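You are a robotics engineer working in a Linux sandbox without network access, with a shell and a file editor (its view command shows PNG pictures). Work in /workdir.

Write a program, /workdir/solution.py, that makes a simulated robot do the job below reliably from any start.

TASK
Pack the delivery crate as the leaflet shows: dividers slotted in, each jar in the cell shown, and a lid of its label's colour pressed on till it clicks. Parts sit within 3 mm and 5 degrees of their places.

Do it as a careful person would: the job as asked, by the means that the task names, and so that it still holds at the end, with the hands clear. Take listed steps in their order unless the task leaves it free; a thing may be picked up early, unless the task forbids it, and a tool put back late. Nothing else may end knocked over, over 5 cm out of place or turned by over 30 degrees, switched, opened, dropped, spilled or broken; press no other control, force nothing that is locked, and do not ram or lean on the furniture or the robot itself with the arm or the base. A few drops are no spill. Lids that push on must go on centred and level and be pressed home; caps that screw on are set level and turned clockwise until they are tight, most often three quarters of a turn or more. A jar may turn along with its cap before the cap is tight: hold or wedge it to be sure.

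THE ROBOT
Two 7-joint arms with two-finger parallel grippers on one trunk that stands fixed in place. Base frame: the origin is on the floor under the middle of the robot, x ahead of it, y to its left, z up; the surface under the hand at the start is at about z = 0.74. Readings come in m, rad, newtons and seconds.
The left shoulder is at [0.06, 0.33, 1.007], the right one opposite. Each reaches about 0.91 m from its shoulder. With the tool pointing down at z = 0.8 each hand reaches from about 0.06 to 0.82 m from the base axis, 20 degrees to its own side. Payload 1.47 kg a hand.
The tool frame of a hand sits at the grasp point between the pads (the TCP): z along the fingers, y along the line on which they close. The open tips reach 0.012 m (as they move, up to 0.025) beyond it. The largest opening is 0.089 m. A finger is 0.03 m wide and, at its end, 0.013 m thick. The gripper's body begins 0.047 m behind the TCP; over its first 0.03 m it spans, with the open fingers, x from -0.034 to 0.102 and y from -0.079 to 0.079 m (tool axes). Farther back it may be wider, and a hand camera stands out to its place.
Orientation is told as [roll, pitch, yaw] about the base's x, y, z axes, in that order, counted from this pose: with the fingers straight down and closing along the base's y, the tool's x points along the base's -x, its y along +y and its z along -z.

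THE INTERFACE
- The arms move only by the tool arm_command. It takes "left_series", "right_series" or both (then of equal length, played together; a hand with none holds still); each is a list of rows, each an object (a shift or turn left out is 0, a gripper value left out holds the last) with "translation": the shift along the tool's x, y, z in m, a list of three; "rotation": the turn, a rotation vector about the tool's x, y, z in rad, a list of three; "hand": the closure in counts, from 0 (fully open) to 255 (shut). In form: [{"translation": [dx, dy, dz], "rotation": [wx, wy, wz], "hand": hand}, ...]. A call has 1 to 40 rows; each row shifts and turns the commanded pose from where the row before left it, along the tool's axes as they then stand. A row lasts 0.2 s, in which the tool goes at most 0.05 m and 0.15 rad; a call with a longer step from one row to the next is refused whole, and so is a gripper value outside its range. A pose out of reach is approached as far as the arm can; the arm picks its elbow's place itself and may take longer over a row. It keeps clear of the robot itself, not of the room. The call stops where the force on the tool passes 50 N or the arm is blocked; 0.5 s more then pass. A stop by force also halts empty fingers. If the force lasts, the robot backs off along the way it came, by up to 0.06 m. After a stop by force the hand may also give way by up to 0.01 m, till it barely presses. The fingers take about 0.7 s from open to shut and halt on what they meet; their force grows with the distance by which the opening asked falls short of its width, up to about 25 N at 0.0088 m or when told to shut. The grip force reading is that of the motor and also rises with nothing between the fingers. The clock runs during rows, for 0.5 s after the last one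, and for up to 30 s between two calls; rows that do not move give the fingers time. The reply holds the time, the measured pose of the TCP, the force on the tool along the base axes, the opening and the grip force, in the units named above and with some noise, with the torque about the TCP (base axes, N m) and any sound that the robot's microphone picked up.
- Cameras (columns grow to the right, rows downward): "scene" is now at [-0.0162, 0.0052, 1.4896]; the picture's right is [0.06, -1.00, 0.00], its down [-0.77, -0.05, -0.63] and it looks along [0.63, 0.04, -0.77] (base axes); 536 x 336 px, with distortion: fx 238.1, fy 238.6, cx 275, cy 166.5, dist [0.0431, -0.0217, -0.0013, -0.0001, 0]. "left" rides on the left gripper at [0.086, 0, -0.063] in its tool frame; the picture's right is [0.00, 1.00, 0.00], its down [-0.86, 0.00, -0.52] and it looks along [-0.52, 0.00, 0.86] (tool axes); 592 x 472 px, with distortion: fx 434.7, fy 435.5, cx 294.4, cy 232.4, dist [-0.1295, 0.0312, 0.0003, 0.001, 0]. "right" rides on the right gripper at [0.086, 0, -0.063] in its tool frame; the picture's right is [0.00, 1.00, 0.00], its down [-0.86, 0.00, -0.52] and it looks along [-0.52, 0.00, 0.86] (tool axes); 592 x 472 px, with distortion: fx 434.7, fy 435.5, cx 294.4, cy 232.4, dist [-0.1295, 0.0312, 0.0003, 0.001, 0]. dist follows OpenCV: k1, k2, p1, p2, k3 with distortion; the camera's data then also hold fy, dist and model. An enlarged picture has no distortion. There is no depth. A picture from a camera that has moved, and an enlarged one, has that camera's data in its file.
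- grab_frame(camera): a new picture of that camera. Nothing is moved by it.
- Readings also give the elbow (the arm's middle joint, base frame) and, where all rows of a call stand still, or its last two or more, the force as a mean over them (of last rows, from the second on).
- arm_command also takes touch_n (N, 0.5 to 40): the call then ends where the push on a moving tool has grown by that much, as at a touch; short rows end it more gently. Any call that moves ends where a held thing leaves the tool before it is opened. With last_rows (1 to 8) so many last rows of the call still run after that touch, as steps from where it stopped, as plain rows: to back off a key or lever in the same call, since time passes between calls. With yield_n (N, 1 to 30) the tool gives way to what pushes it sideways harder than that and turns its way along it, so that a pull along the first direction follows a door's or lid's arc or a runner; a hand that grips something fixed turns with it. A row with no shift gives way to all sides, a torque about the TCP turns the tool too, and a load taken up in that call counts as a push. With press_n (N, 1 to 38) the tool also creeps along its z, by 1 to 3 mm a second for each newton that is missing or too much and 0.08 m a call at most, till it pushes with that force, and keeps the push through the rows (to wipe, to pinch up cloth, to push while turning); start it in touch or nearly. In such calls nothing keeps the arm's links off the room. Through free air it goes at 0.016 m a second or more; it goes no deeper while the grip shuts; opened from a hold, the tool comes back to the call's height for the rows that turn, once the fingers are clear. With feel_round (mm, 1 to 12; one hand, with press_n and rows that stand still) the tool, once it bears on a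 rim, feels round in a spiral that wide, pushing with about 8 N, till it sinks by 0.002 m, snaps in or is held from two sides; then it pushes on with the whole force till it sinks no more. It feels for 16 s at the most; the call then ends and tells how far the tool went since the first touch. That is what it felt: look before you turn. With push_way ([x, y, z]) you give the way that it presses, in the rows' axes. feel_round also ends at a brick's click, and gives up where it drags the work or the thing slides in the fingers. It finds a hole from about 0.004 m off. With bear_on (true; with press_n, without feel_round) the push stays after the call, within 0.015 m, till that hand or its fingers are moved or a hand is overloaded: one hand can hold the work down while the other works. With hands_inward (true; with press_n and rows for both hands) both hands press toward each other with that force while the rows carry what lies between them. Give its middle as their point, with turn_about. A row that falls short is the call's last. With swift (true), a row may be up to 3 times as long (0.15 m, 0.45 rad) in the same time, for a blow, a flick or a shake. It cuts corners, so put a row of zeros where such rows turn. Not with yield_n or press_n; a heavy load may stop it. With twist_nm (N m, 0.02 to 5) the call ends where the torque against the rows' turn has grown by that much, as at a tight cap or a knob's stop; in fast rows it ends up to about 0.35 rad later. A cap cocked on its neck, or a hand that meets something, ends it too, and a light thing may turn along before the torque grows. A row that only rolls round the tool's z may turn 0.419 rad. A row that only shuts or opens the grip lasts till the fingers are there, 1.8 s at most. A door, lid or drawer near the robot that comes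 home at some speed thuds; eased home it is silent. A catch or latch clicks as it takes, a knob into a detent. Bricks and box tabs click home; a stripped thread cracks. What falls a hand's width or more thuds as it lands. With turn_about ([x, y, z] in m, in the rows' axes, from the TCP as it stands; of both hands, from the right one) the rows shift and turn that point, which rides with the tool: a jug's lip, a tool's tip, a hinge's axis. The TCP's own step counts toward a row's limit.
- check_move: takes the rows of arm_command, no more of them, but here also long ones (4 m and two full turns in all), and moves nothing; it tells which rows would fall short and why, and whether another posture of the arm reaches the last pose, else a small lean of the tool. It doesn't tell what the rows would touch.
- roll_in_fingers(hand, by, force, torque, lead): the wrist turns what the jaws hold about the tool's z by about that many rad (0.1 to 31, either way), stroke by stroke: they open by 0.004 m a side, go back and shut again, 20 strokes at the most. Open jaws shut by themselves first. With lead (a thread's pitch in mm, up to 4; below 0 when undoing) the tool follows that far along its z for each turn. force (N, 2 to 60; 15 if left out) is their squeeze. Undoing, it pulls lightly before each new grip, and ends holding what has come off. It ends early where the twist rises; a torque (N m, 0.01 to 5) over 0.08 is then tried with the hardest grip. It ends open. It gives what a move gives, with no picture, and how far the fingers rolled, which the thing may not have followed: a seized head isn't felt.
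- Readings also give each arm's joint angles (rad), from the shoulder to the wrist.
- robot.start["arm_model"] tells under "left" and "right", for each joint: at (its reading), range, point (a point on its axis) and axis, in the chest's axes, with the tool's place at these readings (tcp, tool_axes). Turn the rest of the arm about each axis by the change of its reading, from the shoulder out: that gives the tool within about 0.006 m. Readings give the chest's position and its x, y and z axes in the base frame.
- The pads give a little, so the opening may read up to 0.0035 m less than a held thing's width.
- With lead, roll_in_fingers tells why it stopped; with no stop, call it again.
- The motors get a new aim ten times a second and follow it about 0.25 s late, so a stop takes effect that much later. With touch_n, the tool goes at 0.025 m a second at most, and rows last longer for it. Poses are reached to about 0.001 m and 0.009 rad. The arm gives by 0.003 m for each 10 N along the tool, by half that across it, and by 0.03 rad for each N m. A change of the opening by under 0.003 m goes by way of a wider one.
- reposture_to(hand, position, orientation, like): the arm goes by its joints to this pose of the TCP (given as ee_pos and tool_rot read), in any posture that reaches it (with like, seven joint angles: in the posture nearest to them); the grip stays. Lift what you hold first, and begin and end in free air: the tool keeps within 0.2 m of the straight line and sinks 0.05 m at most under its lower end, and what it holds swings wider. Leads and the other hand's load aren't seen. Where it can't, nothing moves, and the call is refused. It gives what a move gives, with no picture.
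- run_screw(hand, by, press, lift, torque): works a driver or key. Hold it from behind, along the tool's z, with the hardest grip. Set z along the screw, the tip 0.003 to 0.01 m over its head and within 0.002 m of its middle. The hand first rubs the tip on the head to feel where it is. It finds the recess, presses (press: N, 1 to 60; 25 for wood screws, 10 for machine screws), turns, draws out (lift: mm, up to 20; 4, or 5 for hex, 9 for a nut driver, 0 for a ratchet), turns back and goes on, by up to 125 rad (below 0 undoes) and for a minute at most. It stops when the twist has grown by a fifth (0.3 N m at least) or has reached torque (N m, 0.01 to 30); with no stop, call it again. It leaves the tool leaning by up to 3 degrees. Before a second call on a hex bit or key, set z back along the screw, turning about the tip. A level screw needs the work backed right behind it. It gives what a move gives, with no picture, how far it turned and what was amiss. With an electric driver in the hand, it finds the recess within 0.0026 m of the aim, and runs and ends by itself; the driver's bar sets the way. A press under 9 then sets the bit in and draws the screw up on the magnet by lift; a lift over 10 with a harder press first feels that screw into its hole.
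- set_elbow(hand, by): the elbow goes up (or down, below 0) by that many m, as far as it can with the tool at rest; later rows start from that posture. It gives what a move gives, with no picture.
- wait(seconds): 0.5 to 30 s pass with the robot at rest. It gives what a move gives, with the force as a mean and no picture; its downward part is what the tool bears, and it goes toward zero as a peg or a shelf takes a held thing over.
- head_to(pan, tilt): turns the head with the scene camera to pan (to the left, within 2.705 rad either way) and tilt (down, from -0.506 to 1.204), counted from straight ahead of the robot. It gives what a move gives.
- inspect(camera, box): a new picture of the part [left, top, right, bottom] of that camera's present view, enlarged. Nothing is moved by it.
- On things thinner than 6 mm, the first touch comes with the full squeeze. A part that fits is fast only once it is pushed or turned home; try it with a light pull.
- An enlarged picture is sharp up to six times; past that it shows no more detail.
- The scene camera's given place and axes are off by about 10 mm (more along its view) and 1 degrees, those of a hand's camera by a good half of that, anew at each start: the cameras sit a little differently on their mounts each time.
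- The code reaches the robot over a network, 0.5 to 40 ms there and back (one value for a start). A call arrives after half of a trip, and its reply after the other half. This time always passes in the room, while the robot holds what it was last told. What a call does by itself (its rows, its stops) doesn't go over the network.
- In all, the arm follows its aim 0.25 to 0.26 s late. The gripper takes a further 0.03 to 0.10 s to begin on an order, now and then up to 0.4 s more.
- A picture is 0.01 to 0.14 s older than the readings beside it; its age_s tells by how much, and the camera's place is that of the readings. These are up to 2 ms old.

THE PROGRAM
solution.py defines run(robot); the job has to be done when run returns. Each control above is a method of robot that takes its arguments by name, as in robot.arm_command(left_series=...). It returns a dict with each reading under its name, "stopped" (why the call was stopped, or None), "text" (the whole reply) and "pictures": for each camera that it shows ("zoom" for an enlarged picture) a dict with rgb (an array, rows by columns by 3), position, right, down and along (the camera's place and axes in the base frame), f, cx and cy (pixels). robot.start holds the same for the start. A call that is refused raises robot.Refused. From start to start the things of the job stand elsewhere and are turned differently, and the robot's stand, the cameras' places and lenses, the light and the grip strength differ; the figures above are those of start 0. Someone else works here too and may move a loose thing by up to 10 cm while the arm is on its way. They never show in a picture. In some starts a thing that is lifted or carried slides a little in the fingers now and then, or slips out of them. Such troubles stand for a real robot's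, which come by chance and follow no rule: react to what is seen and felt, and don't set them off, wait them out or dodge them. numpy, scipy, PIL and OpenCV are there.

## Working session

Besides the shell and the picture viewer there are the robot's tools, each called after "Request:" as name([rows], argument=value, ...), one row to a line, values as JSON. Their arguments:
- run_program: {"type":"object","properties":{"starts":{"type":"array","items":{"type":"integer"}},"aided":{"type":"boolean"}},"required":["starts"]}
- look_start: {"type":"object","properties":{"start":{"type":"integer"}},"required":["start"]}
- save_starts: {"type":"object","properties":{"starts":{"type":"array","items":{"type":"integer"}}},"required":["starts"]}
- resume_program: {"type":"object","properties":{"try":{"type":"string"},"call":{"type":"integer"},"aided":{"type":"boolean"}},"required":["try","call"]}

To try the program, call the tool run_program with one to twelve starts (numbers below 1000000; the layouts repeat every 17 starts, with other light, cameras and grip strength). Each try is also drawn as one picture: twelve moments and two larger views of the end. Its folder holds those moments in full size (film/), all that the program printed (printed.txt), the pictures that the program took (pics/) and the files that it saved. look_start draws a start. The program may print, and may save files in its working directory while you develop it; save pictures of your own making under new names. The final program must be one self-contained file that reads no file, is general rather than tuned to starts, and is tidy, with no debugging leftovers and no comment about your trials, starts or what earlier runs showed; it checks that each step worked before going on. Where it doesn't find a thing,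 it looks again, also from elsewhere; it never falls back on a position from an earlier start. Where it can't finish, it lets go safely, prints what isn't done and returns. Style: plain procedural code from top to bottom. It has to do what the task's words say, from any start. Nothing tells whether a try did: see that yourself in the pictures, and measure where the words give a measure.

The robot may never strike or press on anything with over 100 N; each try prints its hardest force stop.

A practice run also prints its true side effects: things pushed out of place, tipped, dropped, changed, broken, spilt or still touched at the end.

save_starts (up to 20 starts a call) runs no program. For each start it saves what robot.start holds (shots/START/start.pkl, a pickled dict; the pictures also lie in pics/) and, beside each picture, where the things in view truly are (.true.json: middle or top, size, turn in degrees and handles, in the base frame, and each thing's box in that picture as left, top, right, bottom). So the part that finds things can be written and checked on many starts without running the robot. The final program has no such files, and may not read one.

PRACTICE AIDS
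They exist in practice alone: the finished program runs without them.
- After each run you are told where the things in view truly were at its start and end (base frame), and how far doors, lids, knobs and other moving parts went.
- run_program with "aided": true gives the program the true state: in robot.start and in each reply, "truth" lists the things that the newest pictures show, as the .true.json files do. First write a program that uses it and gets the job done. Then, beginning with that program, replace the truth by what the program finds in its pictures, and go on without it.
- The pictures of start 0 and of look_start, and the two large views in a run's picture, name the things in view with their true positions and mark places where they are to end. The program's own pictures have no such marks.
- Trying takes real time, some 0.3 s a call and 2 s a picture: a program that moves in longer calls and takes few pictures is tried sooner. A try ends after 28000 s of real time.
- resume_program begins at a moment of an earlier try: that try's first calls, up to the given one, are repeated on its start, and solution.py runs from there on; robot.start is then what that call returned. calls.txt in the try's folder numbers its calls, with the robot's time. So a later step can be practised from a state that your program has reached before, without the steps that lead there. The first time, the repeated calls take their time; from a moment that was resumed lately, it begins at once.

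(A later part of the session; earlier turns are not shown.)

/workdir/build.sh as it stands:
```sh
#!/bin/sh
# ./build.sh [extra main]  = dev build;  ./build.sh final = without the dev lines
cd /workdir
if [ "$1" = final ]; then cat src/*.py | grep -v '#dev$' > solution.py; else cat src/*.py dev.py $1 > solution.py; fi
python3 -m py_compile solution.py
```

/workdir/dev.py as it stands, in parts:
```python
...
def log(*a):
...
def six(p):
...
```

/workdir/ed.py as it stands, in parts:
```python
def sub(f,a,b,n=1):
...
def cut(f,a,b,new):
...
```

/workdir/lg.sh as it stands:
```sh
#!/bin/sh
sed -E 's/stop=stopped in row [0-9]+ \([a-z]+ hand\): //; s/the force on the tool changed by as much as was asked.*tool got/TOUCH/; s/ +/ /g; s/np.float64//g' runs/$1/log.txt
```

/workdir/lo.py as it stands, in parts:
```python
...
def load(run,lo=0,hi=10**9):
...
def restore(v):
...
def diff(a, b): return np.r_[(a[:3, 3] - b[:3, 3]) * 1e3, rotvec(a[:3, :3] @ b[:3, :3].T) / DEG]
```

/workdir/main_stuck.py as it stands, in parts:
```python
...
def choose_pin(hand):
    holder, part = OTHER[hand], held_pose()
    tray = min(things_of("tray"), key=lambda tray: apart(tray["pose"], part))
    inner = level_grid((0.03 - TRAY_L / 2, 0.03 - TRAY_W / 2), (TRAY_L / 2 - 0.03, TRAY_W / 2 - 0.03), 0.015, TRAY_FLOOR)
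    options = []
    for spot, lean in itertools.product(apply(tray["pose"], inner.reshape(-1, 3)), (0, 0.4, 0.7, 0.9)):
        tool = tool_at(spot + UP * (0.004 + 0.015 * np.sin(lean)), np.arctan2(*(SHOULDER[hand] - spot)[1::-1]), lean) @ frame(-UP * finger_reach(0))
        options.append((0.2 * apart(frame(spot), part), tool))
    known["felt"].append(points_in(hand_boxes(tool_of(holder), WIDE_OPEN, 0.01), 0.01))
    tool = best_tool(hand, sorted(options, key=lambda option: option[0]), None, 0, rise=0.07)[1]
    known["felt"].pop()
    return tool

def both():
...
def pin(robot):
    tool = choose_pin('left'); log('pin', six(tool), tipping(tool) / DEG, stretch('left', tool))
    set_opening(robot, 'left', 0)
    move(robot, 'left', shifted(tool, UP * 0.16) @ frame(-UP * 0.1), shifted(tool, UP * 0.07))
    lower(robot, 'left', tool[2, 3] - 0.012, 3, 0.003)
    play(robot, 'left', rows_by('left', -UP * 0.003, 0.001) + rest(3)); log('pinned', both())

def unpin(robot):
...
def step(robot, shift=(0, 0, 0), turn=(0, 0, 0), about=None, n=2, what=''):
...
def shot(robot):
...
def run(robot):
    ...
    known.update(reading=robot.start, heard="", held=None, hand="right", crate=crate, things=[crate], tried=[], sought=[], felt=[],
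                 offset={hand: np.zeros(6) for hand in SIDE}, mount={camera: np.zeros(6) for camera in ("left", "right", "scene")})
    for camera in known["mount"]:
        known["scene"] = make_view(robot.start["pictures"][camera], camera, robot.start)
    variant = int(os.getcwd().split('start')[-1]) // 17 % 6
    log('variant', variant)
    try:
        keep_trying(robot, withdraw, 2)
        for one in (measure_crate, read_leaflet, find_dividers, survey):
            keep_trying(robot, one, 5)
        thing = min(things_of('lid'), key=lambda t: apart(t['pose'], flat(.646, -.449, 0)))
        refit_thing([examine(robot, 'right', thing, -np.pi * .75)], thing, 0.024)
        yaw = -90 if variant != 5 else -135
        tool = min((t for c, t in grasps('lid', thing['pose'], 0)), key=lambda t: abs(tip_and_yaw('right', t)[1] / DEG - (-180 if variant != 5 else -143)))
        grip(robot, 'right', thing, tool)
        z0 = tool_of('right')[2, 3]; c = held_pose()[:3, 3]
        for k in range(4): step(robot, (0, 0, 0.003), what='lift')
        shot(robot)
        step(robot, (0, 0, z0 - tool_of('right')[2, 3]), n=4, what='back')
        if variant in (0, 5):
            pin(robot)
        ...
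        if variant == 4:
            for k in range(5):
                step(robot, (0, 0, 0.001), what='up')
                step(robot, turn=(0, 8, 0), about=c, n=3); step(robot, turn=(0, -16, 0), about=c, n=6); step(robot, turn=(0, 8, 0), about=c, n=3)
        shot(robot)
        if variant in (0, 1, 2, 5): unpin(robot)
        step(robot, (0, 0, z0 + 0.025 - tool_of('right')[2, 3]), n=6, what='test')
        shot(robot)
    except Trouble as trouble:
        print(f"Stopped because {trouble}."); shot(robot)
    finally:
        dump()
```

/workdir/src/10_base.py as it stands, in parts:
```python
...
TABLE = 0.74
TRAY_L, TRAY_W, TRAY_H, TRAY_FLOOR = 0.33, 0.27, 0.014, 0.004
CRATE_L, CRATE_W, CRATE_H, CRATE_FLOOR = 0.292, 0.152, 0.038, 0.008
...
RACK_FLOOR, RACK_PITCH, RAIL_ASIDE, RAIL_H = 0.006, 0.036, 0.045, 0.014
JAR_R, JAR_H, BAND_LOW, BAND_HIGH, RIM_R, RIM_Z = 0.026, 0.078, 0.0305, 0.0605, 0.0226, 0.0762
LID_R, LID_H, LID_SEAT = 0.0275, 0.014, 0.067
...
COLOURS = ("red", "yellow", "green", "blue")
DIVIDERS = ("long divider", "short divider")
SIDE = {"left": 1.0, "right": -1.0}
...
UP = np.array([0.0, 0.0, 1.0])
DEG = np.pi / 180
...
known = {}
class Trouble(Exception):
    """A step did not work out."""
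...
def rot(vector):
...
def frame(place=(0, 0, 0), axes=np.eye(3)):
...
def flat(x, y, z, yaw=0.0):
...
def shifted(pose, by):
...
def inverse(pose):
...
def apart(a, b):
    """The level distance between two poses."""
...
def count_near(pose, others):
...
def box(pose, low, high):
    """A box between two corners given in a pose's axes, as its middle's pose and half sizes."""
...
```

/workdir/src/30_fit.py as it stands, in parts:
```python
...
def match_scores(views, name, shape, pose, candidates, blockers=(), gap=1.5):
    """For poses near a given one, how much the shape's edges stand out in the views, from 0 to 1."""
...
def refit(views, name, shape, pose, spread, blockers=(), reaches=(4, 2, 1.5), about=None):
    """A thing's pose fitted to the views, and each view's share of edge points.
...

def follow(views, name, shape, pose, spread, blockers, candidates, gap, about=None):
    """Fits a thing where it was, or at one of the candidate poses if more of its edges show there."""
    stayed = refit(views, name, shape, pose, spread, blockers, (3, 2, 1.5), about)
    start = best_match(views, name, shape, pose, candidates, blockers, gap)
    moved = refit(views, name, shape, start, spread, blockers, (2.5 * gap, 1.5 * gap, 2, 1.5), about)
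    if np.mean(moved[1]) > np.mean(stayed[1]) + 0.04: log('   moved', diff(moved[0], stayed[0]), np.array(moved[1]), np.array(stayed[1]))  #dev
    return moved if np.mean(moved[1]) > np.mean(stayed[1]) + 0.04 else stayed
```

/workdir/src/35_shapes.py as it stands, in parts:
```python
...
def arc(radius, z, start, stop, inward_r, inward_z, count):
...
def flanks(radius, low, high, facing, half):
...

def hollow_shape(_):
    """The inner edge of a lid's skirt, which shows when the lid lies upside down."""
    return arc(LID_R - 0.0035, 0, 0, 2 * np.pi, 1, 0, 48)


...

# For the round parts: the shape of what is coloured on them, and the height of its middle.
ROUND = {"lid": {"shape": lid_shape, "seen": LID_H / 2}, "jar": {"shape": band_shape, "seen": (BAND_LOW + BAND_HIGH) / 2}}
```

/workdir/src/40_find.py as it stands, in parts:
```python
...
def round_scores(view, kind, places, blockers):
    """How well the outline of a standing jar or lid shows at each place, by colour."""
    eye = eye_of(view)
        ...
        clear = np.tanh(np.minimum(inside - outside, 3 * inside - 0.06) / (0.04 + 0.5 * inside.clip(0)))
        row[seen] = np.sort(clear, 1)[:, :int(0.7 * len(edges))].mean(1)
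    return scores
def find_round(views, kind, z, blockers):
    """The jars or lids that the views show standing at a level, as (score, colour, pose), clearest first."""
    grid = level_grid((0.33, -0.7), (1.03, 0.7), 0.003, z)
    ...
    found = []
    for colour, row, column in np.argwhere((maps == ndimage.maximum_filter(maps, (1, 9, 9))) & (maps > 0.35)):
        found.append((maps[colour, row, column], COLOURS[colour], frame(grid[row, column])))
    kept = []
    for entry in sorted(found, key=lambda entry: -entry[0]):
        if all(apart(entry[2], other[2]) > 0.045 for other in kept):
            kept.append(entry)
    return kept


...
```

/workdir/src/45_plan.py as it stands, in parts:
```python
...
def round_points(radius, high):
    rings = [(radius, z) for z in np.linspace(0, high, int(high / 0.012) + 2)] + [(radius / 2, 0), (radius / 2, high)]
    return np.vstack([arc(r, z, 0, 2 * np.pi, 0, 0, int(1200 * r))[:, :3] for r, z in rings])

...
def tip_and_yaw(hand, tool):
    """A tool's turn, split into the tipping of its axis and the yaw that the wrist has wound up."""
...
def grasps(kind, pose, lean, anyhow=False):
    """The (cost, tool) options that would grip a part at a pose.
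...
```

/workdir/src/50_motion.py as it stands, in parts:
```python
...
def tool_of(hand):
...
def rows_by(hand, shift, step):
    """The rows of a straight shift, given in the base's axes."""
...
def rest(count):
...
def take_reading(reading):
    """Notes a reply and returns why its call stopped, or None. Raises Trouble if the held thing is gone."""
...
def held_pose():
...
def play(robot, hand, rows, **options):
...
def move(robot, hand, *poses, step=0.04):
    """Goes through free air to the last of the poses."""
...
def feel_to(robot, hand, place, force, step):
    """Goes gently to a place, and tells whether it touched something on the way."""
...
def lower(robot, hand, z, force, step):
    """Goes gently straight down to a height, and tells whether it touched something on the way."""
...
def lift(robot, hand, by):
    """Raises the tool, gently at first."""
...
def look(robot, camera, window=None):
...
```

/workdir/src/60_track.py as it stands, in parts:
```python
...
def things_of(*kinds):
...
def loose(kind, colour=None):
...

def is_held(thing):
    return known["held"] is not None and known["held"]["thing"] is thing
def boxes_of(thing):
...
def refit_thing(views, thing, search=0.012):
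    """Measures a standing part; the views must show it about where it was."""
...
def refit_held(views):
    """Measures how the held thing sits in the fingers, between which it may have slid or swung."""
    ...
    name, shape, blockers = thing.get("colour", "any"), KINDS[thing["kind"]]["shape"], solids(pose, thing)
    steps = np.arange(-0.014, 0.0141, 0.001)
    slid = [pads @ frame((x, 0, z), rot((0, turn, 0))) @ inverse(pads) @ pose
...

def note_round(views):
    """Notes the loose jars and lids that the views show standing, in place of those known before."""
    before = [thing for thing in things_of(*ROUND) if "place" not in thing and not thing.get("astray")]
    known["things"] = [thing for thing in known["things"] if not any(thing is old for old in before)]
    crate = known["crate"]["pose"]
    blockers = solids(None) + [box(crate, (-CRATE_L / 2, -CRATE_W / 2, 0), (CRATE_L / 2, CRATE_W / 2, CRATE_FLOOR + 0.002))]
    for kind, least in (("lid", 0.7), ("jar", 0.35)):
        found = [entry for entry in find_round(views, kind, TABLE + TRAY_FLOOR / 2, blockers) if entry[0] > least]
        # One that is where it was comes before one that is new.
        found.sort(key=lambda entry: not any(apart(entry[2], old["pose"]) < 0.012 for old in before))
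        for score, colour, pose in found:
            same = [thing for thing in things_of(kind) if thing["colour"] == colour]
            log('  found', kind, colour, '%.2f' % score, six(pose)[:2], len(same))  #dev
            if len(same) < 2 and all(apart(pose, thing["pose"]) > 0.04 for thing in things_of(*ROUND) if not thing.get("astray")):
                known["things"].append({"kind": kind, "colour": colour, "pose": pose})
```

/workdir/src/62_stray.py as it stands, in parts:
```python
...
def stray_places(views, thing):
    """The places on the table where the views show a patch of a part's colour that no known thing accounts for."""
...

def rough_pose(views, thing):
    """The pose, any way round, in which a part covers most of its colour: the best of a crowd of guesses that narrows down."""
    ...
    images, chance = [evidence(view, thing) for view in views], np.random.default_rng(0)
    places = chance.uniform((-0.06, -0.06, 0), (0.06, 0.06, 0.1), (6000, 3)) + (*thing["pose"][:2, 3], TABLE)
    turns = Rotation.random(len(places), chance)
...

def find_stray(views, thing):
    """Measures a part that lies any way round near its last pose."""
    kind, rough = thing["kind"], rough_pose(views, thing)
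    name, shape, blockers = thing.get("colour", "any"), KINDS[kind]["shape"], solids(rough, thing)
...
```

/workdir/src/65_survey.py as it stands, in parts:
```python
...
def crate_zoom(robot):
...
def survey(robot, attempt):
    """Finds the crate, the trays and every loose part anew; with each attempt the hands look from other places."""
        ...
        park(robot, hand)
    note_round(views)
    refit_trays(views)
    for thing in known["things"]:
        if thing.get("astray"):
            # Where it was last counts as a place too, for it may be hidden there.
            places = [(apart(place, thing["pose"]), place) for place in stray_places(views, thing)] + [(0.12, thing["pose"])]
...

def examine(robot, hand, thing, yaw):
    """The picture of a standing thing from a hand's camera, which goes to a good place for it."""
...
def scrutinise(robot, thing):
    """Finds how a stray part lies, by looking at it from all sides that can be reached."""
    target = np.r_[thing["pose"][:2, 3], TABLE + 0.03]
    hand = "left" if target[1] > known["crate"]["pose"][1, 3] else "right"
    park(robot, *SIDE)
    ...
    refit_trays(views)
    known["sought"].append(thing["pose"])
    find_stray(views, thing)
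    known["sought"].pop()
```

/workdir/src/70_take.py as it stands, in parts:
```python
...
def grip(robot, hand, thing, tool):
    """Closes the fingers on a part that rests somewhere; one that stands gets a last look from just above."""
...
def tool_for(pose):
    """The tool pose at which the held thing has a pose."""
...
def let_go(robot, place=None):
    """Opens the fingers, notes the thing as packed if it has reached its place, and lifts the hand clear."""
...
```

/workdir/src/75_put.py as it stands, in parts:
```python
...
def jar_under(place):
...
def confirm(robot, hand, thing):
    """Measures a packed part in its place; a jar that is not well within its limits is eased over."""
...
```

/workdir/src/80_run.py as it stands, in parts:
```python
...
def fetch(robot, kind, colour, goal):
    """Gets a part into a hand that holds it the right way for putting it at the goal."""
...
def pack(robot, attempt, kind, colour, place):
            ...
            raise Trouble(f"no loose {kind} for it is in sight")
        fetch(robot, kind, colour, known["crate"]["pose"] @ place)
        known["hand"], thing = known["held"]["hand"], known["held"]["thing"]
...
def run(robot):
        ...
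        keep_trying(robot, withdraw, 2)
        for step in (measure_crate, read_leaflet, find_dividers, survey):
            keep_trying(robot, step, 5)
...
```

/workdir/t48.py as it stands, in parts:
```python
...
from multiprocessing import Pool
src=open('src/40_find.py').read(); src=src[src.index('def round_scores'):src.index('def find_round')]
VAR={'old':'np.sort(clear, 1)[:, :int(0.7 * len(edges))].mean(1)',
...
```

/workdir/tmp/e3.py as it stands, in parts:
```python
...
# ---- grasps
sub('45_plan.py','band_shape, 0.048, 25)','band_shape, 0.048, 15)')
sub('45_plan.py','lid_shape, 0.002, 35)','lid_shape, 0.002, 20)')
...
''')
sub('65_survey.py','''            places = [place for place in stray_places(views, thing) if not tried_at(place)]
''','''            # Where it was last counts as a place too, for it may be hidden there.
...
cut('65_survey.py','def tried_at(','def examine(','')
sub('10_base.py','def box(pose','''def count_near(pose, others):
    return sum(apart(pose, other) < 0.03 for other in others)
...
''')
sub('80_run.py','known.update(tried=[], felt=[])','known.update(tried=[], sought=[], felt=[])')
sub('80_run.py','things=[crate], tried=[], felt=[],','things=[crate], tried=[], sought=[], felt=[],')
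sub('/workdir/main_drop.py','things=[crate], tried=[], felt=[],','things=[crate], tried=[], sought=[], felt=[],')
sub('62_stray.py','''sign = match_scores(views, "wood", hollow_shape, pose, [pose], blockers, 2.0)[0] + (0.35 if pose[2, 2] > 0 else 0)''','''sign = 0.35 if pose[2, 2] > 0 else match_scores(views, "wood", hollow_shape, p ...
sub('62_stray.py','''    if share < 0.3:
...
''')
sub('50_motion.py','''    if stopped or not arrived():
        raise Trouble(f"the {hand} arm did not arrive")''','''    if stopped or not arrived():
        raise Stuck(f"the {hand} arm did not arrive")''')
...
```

```bash
cd /workdir && cp -r src tmp/src_ctx8 && cat > e1.py <<'EOF'
from ed import *
# --- finding round things
sub('40_find.py','''        row[seen] = np.sort(clear, 1)[:, :int(0.7 * len(edges))].mean(1)''',
'''        # A label's lettering does not count against it.
        row[seen] = np.sort(clear.clip(0 if kind == "jar" else -1), 1)[:, :int(0.7 * len(edges))].mean(1)''')
sub('40_find.py','''as (score, colour, pose), clearest first."""''','''as (colour, pose), clearest first."""''')
sub('40_find.py','''& (maps > 0.35)):''','''& (maps > ROUND[kind]["least"])):''')
sub('40_find.py','''    for entry in sorted(found, key=lambda entry: -entry[0]):
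        if all(apart(entry[2], other[2]) > 0.045 for other in kept):
            kept.append(entry)
    return kept
''','''    for _, colour, pose in sorted(found, key=lambda entry: -entry[0]):
        if all(apart(pose, other) > 0.045 for _, other in kept):
            log('  found', kind, colour, '%.2f' % _, six(pose)[:2])  #dev
            kept.append((colour, pose))
    return kept
''')
sub('35_shapes.py','''# For the round parts: the shape of what is coloured on them, and the height of its middle.
ROUND = {"lid": {"shape": lid_shape, "seen": LID_H / 2}, "jar": {"shape": band_shape, "seen": (BAND_LOW + BAND_HIGH) / 2}}''',
'''# For the round parts: the shape of what is coloured on them, the height of its middle, and the least score of a find.
ROUND = {"lid": {"shape": lid_shape, "seen": LID_H / 2, "least": 0.7},
         "jar": {"shape": band_shape, "seen": (BAND_LOW + BAND_HIGH) / 2, "least": 0.45}}''')
cut('60_track.py','def note_round',None,'''def note_round(views):
    """Notes the loose jars and lids that the views show standing, and returns those that may be a stray one."""
    unseen = [thing for thing in things_of(*ROUND) if "place" not in thing and not thing.get("astray")]
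    crate, sightings = known["crate"]["pose"], []
    blockers = [one for thing in known["things"] if not among(thing, unseen) for one in boxes_of(thing)]
    blockers.append(box(crate, (-CRATE_L / 2, -CRATE_W / 2, 0), (CRATE_L / 2, CRATE_W / 2, CRATE_FLOOR + 0.002)))
    for kind in ROUND:
        new = []
        for colour, pose in find_round(views, kind, TABLE + TRAY_FLOOR / 2, blockers):
            old = [thing for thing in loose(kind, colour) if among(thing, unseen) and apart(thing["pose"], pose) < 0.03]
            if old:
                old[0]["pose"], unseen = pose, [thing for thing in unseen if thing is not old[0]]
            else:
                new.append({"kind": kind, "colour": colour, "pose": pose})
        for find in new:
            if any(apart(find["pose"], thing["pose"]) < 0.04 for thing in things_of(*ROUND) if not thing.get("astray") and not among(thing, unseen)):
                continue
            alike = [thing for thing in things_of(kind) if thing["colour"] == find["colour"]]
            moved = [thing for thing in alike if among(thing, unseen) and apart(thing["pose"], find["pose"]) < 0.12]
            if any(thing.get("astray") for thing in alike):
                sightings.append(find)
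            elif moved:
                moved[0]["pose"], unseen = find["pose"], [thing for thing in unseen if thing is not moved[0]]
            elif len(alike) < 2:
                known["things"].append(find)
    return sightings


''')
sub('60_track.py','''def is_held(thing):''','''def among(thing, things):
    return any(thing is other for other in things)


def is_held(thing):''')
# --- stray places
sub('65_survey.py','''    note_round(views)
''','''    sightings = note_round(views)
''')
cut('65_survey.py','''            # Where it was last counts''','''def examine''','''            # It is sought first where one like it stands, and also where it was last, for it may be hidden there.
            places = [(0, place) for place in stray_places(views, thing)] + [(0.12, thing["pose"])]
            places += [(-0.1, find["pose"]) for find in sightings if (find["kind"], find["colour"]) == (thing["kind"], thing.get("colour"))]
            log('  stray places', thing["kind"], *[six(place[1])[:2].round() for place in places])  #dev
            thing["guess"] = min(places, key=lambda entry: entry[0] + apart(entry[1], thing["pose"]) + 0.25 * count_near(entry[1], known["sought"]))[1]


def find_parts(robot, attempt):
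    """Looks round till every jar and lid has been seen, or the hands have looked from all their places."""
    survey(robot, attempt)
    if attempt < 2 and len(things_of(*ROUND)) < 2 * len(known["plan"]):
        raise Trouble("some parts are not in sight")


''')
sub('65_survey.py','''    target = np.r_[thing["pose"][:2, 3], TABLE + 0.03]
''','''    guess = thing.pop("guess", thing["pose"])
    target = np.r_[guess[:2, 3], TABLE + 0.03]
''')
sub('65_survey.py','''    known["sought"].append(thing["pose"])
    find_stray(views, thing)''','''    known["sought"].append(guess)
    find_stray(views, thing, guess)''')
sub('62_stray.py','def rough_pose(views, thing):','def rough_pose(views, thing, guess):')
sub('62_stray.py','(*thing["pose"][:2, 3], TABLE)','(*guess[:2, 3], TABLE)')
sub('62_stray.py','''def find_stray(views, thing):
    """Measures a part that lies any way round near its last pose."""
    kind, rough = thing["kind"], rough_pose(views, thing)''','''def find_stray(views, thing, guess):
    """Measures a part that lies any way round near a guessed place."""
    kind, rough = thing["kind"], rough_pose(views, thing, guess)''')
sub('80_run.py','find_dividers, survey):','find_dividers, find_parts):')
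# --- jar flip
sub('35_shapes.py','''def hollow_shape(_):''','''def foot_shape(eye):
    """The outline of a jar's foot, which is wider than its neck."""
    facing, half = np.arctan2(eye[1], eye[0]), np.arccos(min(1, JAR_R / max(np.hypot(eye[0], eye[1]), 1e-6)))
    middle = facing if eye[2] > 0 else facing + np.pi
    return np.vstack(flanks(JAR_R, 0.002, 0.016, facing, half) + [arc(JAR_R, 0.0005, middle - 1.2, middle + 1.2, -1, 1, 30)])


def hollow_shape(_):''')
# --- jar's neck
sub('10_base.py','JAR_R, JAR_H, BAND_LOW, BAND_HIGH, RIM_R, RIM_Z = 0.026, 0.078, 0.0305, 0.0605, 0.0226, 0.0762',
 'JAR_R, JAR_H, BAND_LOW, BAND_HIGH = 0.026, 0.078, 0.0305, 0.0605\nNECK_R, NECK_Z, RIM_R, RIM_Z = 0.0237, 0.064, 0.0226, 0.0762')
sub('45_plan.py','''    return np.vstack([arc(r, z, 0, 2 * np.pi, 0, 0, int(1200 * r))[:, :3] for r, z in rings])''',
'''    return np.vstack([arc(min(r, NECK_R) if z > NECK_Z else r, z, 0, 2 * np.pi, 0, 0, int(1200 * r))[:, :3] for r, z in rings])''')
sub('80_run.py','''        fetch(robot, kind, colour, known["crate"]["pose"] @ place)''',
'''        fetch(robot, kind, colour, jar_under(place)["pose"] @ frame(UP * LID_SEAT) if kind == "lid" else known["crate"]["pose"] @ place)''')
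EOF
python3 e1.py && python3 t43.py 2>&1 | cut -c1-200 | tail -20; python3 - <<'EOF'
import numpy as np
print(np.linspace(0, .078, int(.078 / 0.012) + 2))
EOF
```

```text
017_start113 477 tilt 91 89 f 0 [0.69 0.12] a 0 [0.45 0.16] f 1 [0.72 0.44] a 1 [0.35 0.2 ] fa 0 1 [0.47 0.19] old [0.31 0.32]
016_start12 149 tilt 90 90 f 0 [0.16 0.69] a 0 [0.07 0.64] f 1 [0.42 0.72] a 1 [0.2  0.48] fa 0 1 [0.16 0.59] old [0.33 0.46]
016_start12 171 tilt 91 89 f 0 [0.12 0.63] a 0 [0.07 0.63] f 1 [0.54 0.66] a 1 [0.19 0.46] fa 0 1 [0.16 0.57] old [0.3  0.36]
016_start12 191 tilt 91 89 f 0 [0.08 0.6 ] a 0 [0.08 0.57] f 1 [0.5  0.65] a 1 [0.19 0.41] fa 0 1 [0.16 0.52] old [0.3  0.37]
016_start8 272 tilt 147 33 f 0 [0.36 0.76] a 0 [0.25 0.52] f 1 [0.57 0.8 ] a 1 [0.37 0.88] fa 0 1 [0.34 0.72] old [0.21 0.52]
016_start1 151 tilt 0 180 f 0 [0.59 0.25] a 0 [0.65 0.15] f 1 [0.6  0.68] a 1 [0.46 0.41] fa 0 1 [0.57 0.31] old [0.26 0.02]
016_start6 96 tilt 1 179 f 0 [0.46 0.42] a 0 [0.65 0.24] f 1 [0.67 0.7 ] a 1 [0.65 0.45] fa 0 1 [0.62 0.38] old [ 0.21 -0.05]
017_start116 231 tilt 180 0 f 0 [0.34 0.59] a 0 [0.16 0.71] f 1 [0.7  0.62] a 1 [0.44 0.56] fa 0 1 [0.34 0.63] old [0.02 0.18]
017_start116 359 tilt 179 1 f 0 [0.52 0.5 ] a 0 [0.12 0.69] f 1 [0.72 0.7 ] a 1 [0.41 0.59] fa 0 1 [0.34 0.62] old [0.02 0.21]
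017_start107 269 tilt 1 179 f 0 [0.71 0.21] a 0 [0.71 0.17] f 1 [0.67 0.54] a 1 [0.52 0.45] fa 0 1 [0.64 0.32] old [-0.1  -0.21]
017_start103 483 tilt 180 0 f 0 [0.33 0.57] a 0 [0.08 0.62] f 1 [0.71 0.67] a 1 [0.47 0.48] fa 0 1 [0.32 0.56] old [0.   0.17]
017_start114 244 tilt 0 180 f 0 [0.64 0.28] a 0 [0.61 0.13] f 1 [0.65 0.76] a 1 [0.45 0.45] fa 0 1 [0.56 0.33] old [ 0.05 -0.1 ]
017_start111 314 tilt 0 180 f 0 [0.51 0.3 ] a 0 [0.57 0.12] f 1 [0.66 0.68] a 1 [0.49 0.41] fa 0 1 [0.53 0.3 ] old [0.19 0.02]
017_start113 236 tilt 179 1 f 0 [0.37 0.64] a 0 [0.2  0.66] f 1 [0.66 0.68] a 1 [0.42 0.57] fa 0 1 [0.34 0.62] old [-0.03  0.18]
[0.         0.01114286 0.02228571 0.03342857 0.04457143 0.05571429
 0.06685714 0.078     ]
```

```bash
cd /workdir && python3 t45.py 2>&1 | cut -c1-200; ./lg.sh 017_start111 | sed -n '/#93 /,/#175 /p' | grep -vE "at 0" | cut -c1-170 | head -40
```

```text
106 2 [(-14, -7, 20, 0.57), (-14, -14, 20, 0.57), (-14, -9, 20, 0.57), (-14, -13, 20, 0.57)] 5.2s
106 1 [(7, 13, -20, 0.74), (7, 14, -20, 0.72), (6, 14, -18, 0.72), (9, 8, -20, 0.71)] 7.3s
106 2 [(-12, 6, 28, 0.62), (-13, 5, 26, 0.61), (-9, 5, 34, 0.61), (-13, 6, 28, 0.6)] 9.6s
106 1 [(6, 15, -18, 0.73), (-20, -20, 14, 0.72), (8, 14, -22, 0.72), (5, 17, -16, 0.71)] 13.3s
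123 2 [(-14, -14, 20, 0.65), (-14, -13, 20, 0.65), (-14, -12, 20, 0.65), (-13, -14, 20, 0.64)] 5.1s
123 1 [(7, 13, -20, 0.72), (8, 10, -20, 0.72), (6, 14, -20, 0.72), (6, 14, -18, 0.71)] 6.6s
123 2 [(-13, 9, 30, 0.69), (-9, 8, 36, 0.69), (-13, 8, 28, 0.69), (-12, 8, 30, 0.69)] 10.5s
123 1 [(6, 15, -20, 0.74), (6, 15, -18, 0.73), (5, 18, -18, 0.72), (5, 17, -18, 0.72)] 14.2s
140 2 [(7, 14, -20, 0.71), (7, 14, -18, 0.67), (7, 13, -20, 0.66), (7, 13, -18, 0.66)] 6.3s
140 1 [(7, 14, -20, 0.78), (8, 11, -20, 0.74), (7, 13, -18, 0.73), (7, 13, -20, 0.73)] 7.7s
140 2 [(6, 17, -18, 0.71), (6, 17, -20, 0.71), (3, 21, -14, 0.71), (6, 15, -18, 0.71)] 9.4s
140 1 [(6, 17, -18, 0.78), (5, 18, -16, 0.77), (6, 15, -18, 0.76), (8, 14, -20, 0.75)] 12.4s
```

```bash
cd /workdir && cat > e2.py <<'EOF'
from ed import *
cut('30_fit.py','def follow(',None,'''def follow(views, name, shape, pose, spread, blockers, candidates, gap, about=None, starts=1):
    """Fits a thing where it was, or from the best few candidate poses if more of its edges show there."""
    best = refit(views, name, shape, pose, spread, blockers, (3, 2, 1.5), about)
    bar, candidates = np.mean(best[1]) + 0.04, np.array(candidates)
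    scores = match_scores(views, name, shape, pose, candidates, blockers, gap)
    for _ in range(starts):
        start = candidates[scores.argmax()]
        scores[(np.abs(candidates - start)[:, :3] < (0.06, 0.06, 0.06, 0.004)).all((1, 2))] = -1
        moved = refit(views, name, shape, start, spread, blockers, (2.5 * gap, 1.5 * gap, 2, 1.5), about)
        if np.mean(moved[1]) > bar:
            log('   moved', diff(moved[0], best[0]), np.array(moved[1]), np.array(best[1]))  #dev
            best, bar = moved, np.mean(moved[1])
    return best


''')
cut('60_track.py','''    steps = np.arange(-0.014''','''    log('  held\'''','''    far, swing, starts = (0.021, 36, 8) if thing["kind"] in DIVIDERS else (0.014, 20, 1)
    steps = np.linspace(-far, far, 29)
    slid = [frame((x, 0, z)) @ turn for turn in [frame(axes=rot((0, angle * DEG, 0))) for angle in range(-swing, swing + 1, 2)]
            for x in steps for z in steps]
    best = follow(views, name, shape, pose, [0.003, 0.0003, 0.003, 0.002, 0.03, 0.003], blockers,
                  pads @ np.array(slid) @ inverse(pads) @ pose, 2.0, pads, starts)
''')
sub('62_stray.py',"shows in a divider's notches, a jar's rim and a lid's hollow.","shows in a divider's notches, a jar's foot and rim, and a lid's hollow.")
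sub('62_stray.py','''            sign = match_scores(views, "glass", jar_shape, pose, [pose], blockers, 1.2)[0]''',
'''            sign = sum(match_scores(views, *end, pose, [pose], blockers, 1.2)[0] for end in (("any", foot_shape), ("glass", jar_shape)))''')
sub('60_track.py','''    if max(shares) < (0.3 if kind == "jar" else''','''    if max(shares) < (0.3 if name in COLOURS and kind == "jar" else''')
sub('60_track.py','''0.5 if kind == "lid" or views[0]["camera"] in SIDE else 0.72):''','''0.5 if kind in ROUND or views[0]["camera"] in SIDE else 0.72):''')
sub('75_put.py','''refit_held([look(robot, hand), crate_zoom(robot)])''','''refit_held([crate_zoom(robot)])''')
sub('75_put.py','''        feel_to(robot, hand, tool_for(crate["pose"] @ place @ turn)[:3, 3] + UP * (entry + 0.008), 2, 0.005)
''','''        if feel_to(robot, hand, tool_for(crate["pose"] @ place @ turn)[:3, 3] + UP * (entry + 0.008), 2, 0.005):
            log('  early touch', six(held_pose()))  #dev
            lift(robot, hand, 0.05)
            continue
''')
sub('75_put.py','''(0.003 if last or thing["kind"] in DIVIDERS else 0.002)''','''(0.003 if last or thing["kind"] in DIVIDERS else 0.0016)''')
sub('50_motion.py','''            thing.update(pose=flat(*held_pose()[:2, 3], TABLE), astray=True)
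''','''            if "place" not in thing:
                thing.update(pose=flat(*held_pose()[:2, 3], TABLE), astray=True)
''')
sub('80_run.py','''    confirm(robot, known["hand"], thing)
    known.update(tried=[], sought=[], felt=[])
''','''    try:
        confirm(robot, known["hand"], thing)
    except Trouble:
        # A jar or divider that fails its check twice is taken out again like any stray part.
        thing["doubted"] = not thing.get("doubted")
        if not thing["doubted"] and kind != "lid" and not is_held(thing):
            del thing["place"]
            thing["astray"] = True
        raise
    known.update(tried=[], sought=[], felt=[])
''')
EOF
python3 e2.py && cat > t45.py <<'EOF'
exec(open("lo.py").read())
for call in (106,123,140):
    V=load('017_start111',call,call); restore(V[-1]); t=time.time(); refit_held(V); print('%.1fs'%(time.time()-t))
EOF
python3 t45.py; grep -h "faceon\|  held" runs/016_*/log.txt | head -0; for r in runs/017_*; do grep -h "thing jar" $r/log.txt | grep -E "\[[0-9. ]+ [0-9. ]+\] z 748" | sed -E 's/.*\] \[([^]]*)\] z.*/\1/' | awk '{m=$1>$2?$1:$2; printf "%.2f ", m}'; echo; done
```

```text
   moved [ -0.01  -8.03 -25.27 -20.61  -0.08   0.07] [0.95] [0.57]
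   moved [ 0.01 -0.04  0.3  -0.58 -0.   -0.04] [0.96] [0.95]
  held [  7.53   0.03 -23.81   0.01 -21.45  -0.01] [0.96]
4.7s
   moved [ -0.02  -7.14 -25.99 -20.48  -0.02   0.03] [0.97] [0.6]
   moved [-0.06  0.02  0.17 -0.13  0.   -0.  ] [0.98] [0.97]
  held [  7.63  -0.02 -24.67   0.04 -20.87   0.  ] [0.98]
3.4s
   moved [ -0.09  -4.58 -26.43 -19.92  -0.07   0.1 ] [0.97] [0.68]
   moved [ 0.   -0.05  0.19 -0.45  0.   -0.05] [0.98] [0.97]
  held [  6.71   0.02 -25.1    0.04 -20.15  -0.01] [0.98]
3.1s
0.86 0.92 0.90 0.79 0.93 0.90 0.83 0.82 0.93 
0.83 0.89 0.86 0.74 0.90 0.85 0.85 0.83 
0.79 0.85 0.94 0.84 0.89 0.90 0.85 0.85 
0.80 0.87 0.90 0.89 0.91 0.89 0.92 

0.81 0.85 0.90 0.72 0.85 0.92 0.89 0.84 0.83 
0.84 0.82 0.87 0.70 0.91 0.86 0.83 0.87 0.78 
0.88 0.87 0.87 0.79 0.95 0.31 0.24 0.37 0.31 1.00 0.75 0.29 0.29 0.29 0.29 0.30 0.30 
0.59 0.76 0.74 0.74 0.82 0.81 0.78 0.68 
0.80 0.89 0.92 0.71 0.68 0.90 0.85 0.84 0.82 
0.73 0.88 0.83 0.89 0.74 0.85 
0.86 0.83 0.90 0.86 0.89 0.89 0.84 0.90 0.90 
```

```bash
cd /workdir && for s in 14 48 65 82; do grep variant runs/018_start$s/log.txt; done; ./lg.sh 018_start65 | grep -E "tray right|grasp|shut|lift|back|roll|test" | cut -c1-150; python3 - <<'EOF'
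import json
for t in json.load(open('/workdir/shots/14/pics/000_scene.true.json'))['things']:
    if 'tray' in t['name'] or 'lid' in t['name'] or 'crate' in t['name']: print({k:v for k,v in t.items() if k not in('box',)})
EOF
cat sh2.py
```

```text
   0.0 #0 variant 0
   0.0 #0 variant 2
   0.0 #0 variant 3
   0.0 #0 variant 4
 56.3 #34 tray right [ 605.85 -315.96 740. -0. -0. -0.14] 0.91
 142.6 #46 grasp lid green right [ 644.37 -449.4 766.42] lean 0 yaw -180 room 8.0
 157.3 #54 shut [-0.27 0.25 0.39] stop=None F=[0.2, 0.28, 0.32] T=[0.1, 0.01, 0.04] w=54.8 g=28 
 159.0 #55 lift (0, 0, 0.003) (0, 0, 0) R [ 645.31 -448.05 771.18] stop=None F=[-0.48, 0.39, -2.19] T=[-0.08, 0.06, 0.01] w=54.8 g=28 | L stop=None F=
 160.7 #56 lift (0, 0, 0.003) (0, 0, 0) R [ 645.61 -448.35 773.58] stop=None F=[0.32, -0.48, -2.88] T=[-0.25, 0.02, 0.0] w=54.8 g=28 | L stop=None F=[
 162.5 #57 lift (0, 0, 0.003) (0, 0, 0) R [ 645.51 -448.85 776.58] stop=None F=[-0.01, 0.32, -3.37] T=[-0.37, -0.08, 0.01] w=54.8 g=27 | L stop=None F
 164.2 #58 lift (0, 0, 0.003) (0, 0, 0) R [ 645.61 -449.25 781.58] stop=None F=[-0.1, 0.21, -3.43] T=[-0.46, -0.13, 0.01] w=54.5 g=28 | L stop=None F=
 166.4 #61 back (0, 0, (-0.012918527899351107)) (0, 0, 0) R [ 645.52 -448.76 768.9 ] stop=None F=[0.31, -0.25, -2.08] T=[0.15, 0.06, 0.0] w=55.0 g=28 
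 168.1 #62 roll (0, 0, 0) (-3, 0, 0) R [ 645.82 -447.76 771.6 ] stop=None F=[0.38, -2.37, 0.88] T=[0.68, -0.01, 0.07] w=55.0 g=28 | L stop=None F=[0.0
 169.8 #63 roll (0, 0, 0) (-3, 0, 0) R [ 645.72 -446.56 774.3 ] stop=None F=[0.59, -2.96, 1.92] T=[0.92, 0.03, 0.04] w=55.0 g=28 | L stop=None F=[0.17
 171.6 #64 roll (0, 0, 0) (-3, 0, 0) R [ 646.42 -445.26 774.9 ] stop=None F=[-0.72, -3.08, 3.48] T=[1.29, 0.15, 0.04] w=55.0 g=28 | L stop=None F=[-0.
 173.3 #65 roll (0, 0, 0) (-3, 0, 0) R [ 646.22 -443.96 777.3 ] stop=None F=[0.33, -3.2, 3.26] T=[1.2, 0.03, 0.02] w=55.0 g=28 | L stop=None F=[0.04, 
 175.0 #66 roll (0, 0, 0) (-3, 0, 0) R [ 646.52 -442.56 779.2 ] stop=None F=[0.71, -4.11, 3.6] T=[1.23, 0.06, 0.04] w=55.3 g=27 | L stop=None F=[-0.01
{'name': 'delivery crate', 'centre': [0.499, 0.017, 0.759], 'size': [0.292, 0.152, 0.038], 'yaw': 89.0, 'tilt': 0, 'foot_top_z': [0.74, 0.778]}
{'name': 'yellow jar lid', 'centre': [0.5, -0.315, 0.751], 'size': [0.055, 0.055, 0.014], 'yaw': -90.0, 'tilt': 0, 'foot_top_z': [0.744, 0.758]}
{'name': 'red jar lid', 'centre': [0.7, -0.231, 0.751], 'size': [0.055, 0.055, 0.014], 'yaw': -90.0, 'tilt': 0, 'foot_top_z': [0.744, 0.758]}
{'name': 'green jar lid', 'centre': [0.646, -0.449, 0.752], 'size': [0.055, 0.055, 0.014], 'yaw': 0.0, 'tilt': 0, 'foot_top_z': [0.745, 0.759]}
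# python3 sh2.py RUN scale cols call call ...   shows views by call number with known things drawn
from lo import *
import re; N=[int(n) for c in sys.argv[4:] for n in re.findall(r'\d+',c)]; S=shots(sys.argv[1],min(N),max(N)); ims=[];labs=[]
calls=[c for c in sys.argv[4:]]
for s in S:
    if str(s[6]) in calls or str(s[6])+'d' in calls or any('-' in c and int(c.split('-')[0])<=s[6]<=int(c.split('-')[1]) for c in calls):
        known.update(pickle.loads(s[4])); known['reading']=s[2]; v=make_view(*s[:3]); im=s[0]['rgb'][...,::-1].copy()
        if str(s[6])+'d' in calls:
            for t in known['things']:
                if t['kind']=='leaflet': continue
                p=held_pose() if known['held'] and known['held']['thing'] is t else t['pose']
                try: draw(im,v,crate_shape if t['kind']=='crate' else KINDS[t['kind']]['shape'],p,bl=solids(p,t))
                except Exception as e: print(e)
        ims.append(im); labs.append('%d %s'%(s[6],s[3]))
mont(ims,int(sys.argv[3]),'tmp/a.png',float(sys.argv[2]),labs)
```

```bash
cd /workdir
python3 - <<'EOF'
s=open('/workdir/main_stuck.py').read()
i=s.index("        yaw = -90"); j=s.index("    except Trouble as trouble")
s=s[:i]+'''        tool = min((t for c, t in grasps('lid', thing['pose'], 0)), key=lambda t: abs(tip_and_yaw('right', t)[1] / DEG + 180))
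        grip(robot, 'right', thing, tool)
        z0 = tool_of('right')[2, 3]
        def mid(): return held_pose()[:3, 3] + UP * 0.005
        def pull(n):
            for k in range(14):
                f = known['reading'].get('right_mean force', [0, 0, 0])[2]
                if f < -n: break
                step(robot, (0, 0, 0.003 if f > -n + 4 else 0.0015), what='pull')
        if variant in (0, 1, 4, 5):
            pin(robot)
            pull(22 if variant == 0 else 17); shot(robot)
        if variant == 0:
            for k in range(4):
                take_reading(robot.wait(seconds=30)); log('wait', both()); pull(22)
        if variant in (1, 4, 5):
            axis = np.array({1: (7, 0, 0), 4: (0, 5, 0), 5: (0, 0, 8)}[variant], float)
            for k in range(12):
                step(robot, turn=axis, about=mid(), n=3)
                if variant != 1: step(robot, turn=-2 * axis, about=mid(), n=5); step(robot, turn=axis, about=mid(), n=3)
                else: step(robot, turn=-axis, about=mid(), n=3)
                pull(17)
                if tool_of('right')[2, 3] > z0 + 0.045: break
        if variant in (2, 3):
            def lever(t):
                for k in range(10):
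                    if known['reading']['right_torque'][0] > t: break
                    step(robot, turn=(-1.5, 0, 0), about=held_pose()[:3, 3] + (0, 0.027, -0.001), what='roll')
            lever(0.95); shot(robot)
            for k in range(4 if variant == 3 else 12):
                if variant == 3: take_reading(robot.wait(seconds=30)); log('wait', both())
                else:
                    step(robot, turn=(12, 0, 0), about=mid(), n=4, what='back'); step(robot, turn=(-10, 0, 0), about=mid(), n=4)
                lever(0.95)
        shot(robot)
        if variant in (0, 1, 4, 5):
            step(robot, (0, 0, z0 + 0.012 - tool_of('right')[2, 3]), n=6, what='ease'); unpin(robot)
        move(robot, 'right', shifted(tool, UP * 0.02), step=0.005); log('test', both())
        shot(robot)
        lower(robot, 'right', z0 - 0.003, 4, 0.002); log('down', both())
        let_go(robot); thing['pose'][2, 3] = 0.745
        refit_thing([examine(robot, 'right', thing, -np.pi * .5), examine(robot, 'right', thing, -np.pi * 1.4)], thing, 0.024)
'''+s[j:]
s=s.replace('''    play(robot, 'left', rows_by('left', -UP * 0.003, 0.001) + rest(3)); log('pinned', both())''','''    play(robot, 'left', rest(15), press_n=36, push_way=(-UP @ tool_of('left')[:3, :3]).tolist(), bear_on=True); log('pinned', both())''')
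s=s.replace("options.append((0.2 * apart(frame(spot), part), tool))","options.append((0.2 * apart(frame(spot), part), tool))")
s=s.replace("        for one in (measure_crate, read_leaflet, find_dividers, survey):","        for one in (measure_crate, read_leaflet, find_dividers, find_parts):")
open('/workdir/main_stuck.py','w').write(s)
EOF
./build.sh main_stuck.py && python3 chk.py | grep -E "UNDEF"; python3 -c "print([(s, s//17%6) for s in range(14,240,17)])"
```

```text
[(14, 0), (31, 1), (48, 2), (65, 3), (82, 4), (99, 5), (116, 0), (133, 1), (150, 2), (167, 3), (184, 4), (201, 5), (218, 0), (235, 1)]
```

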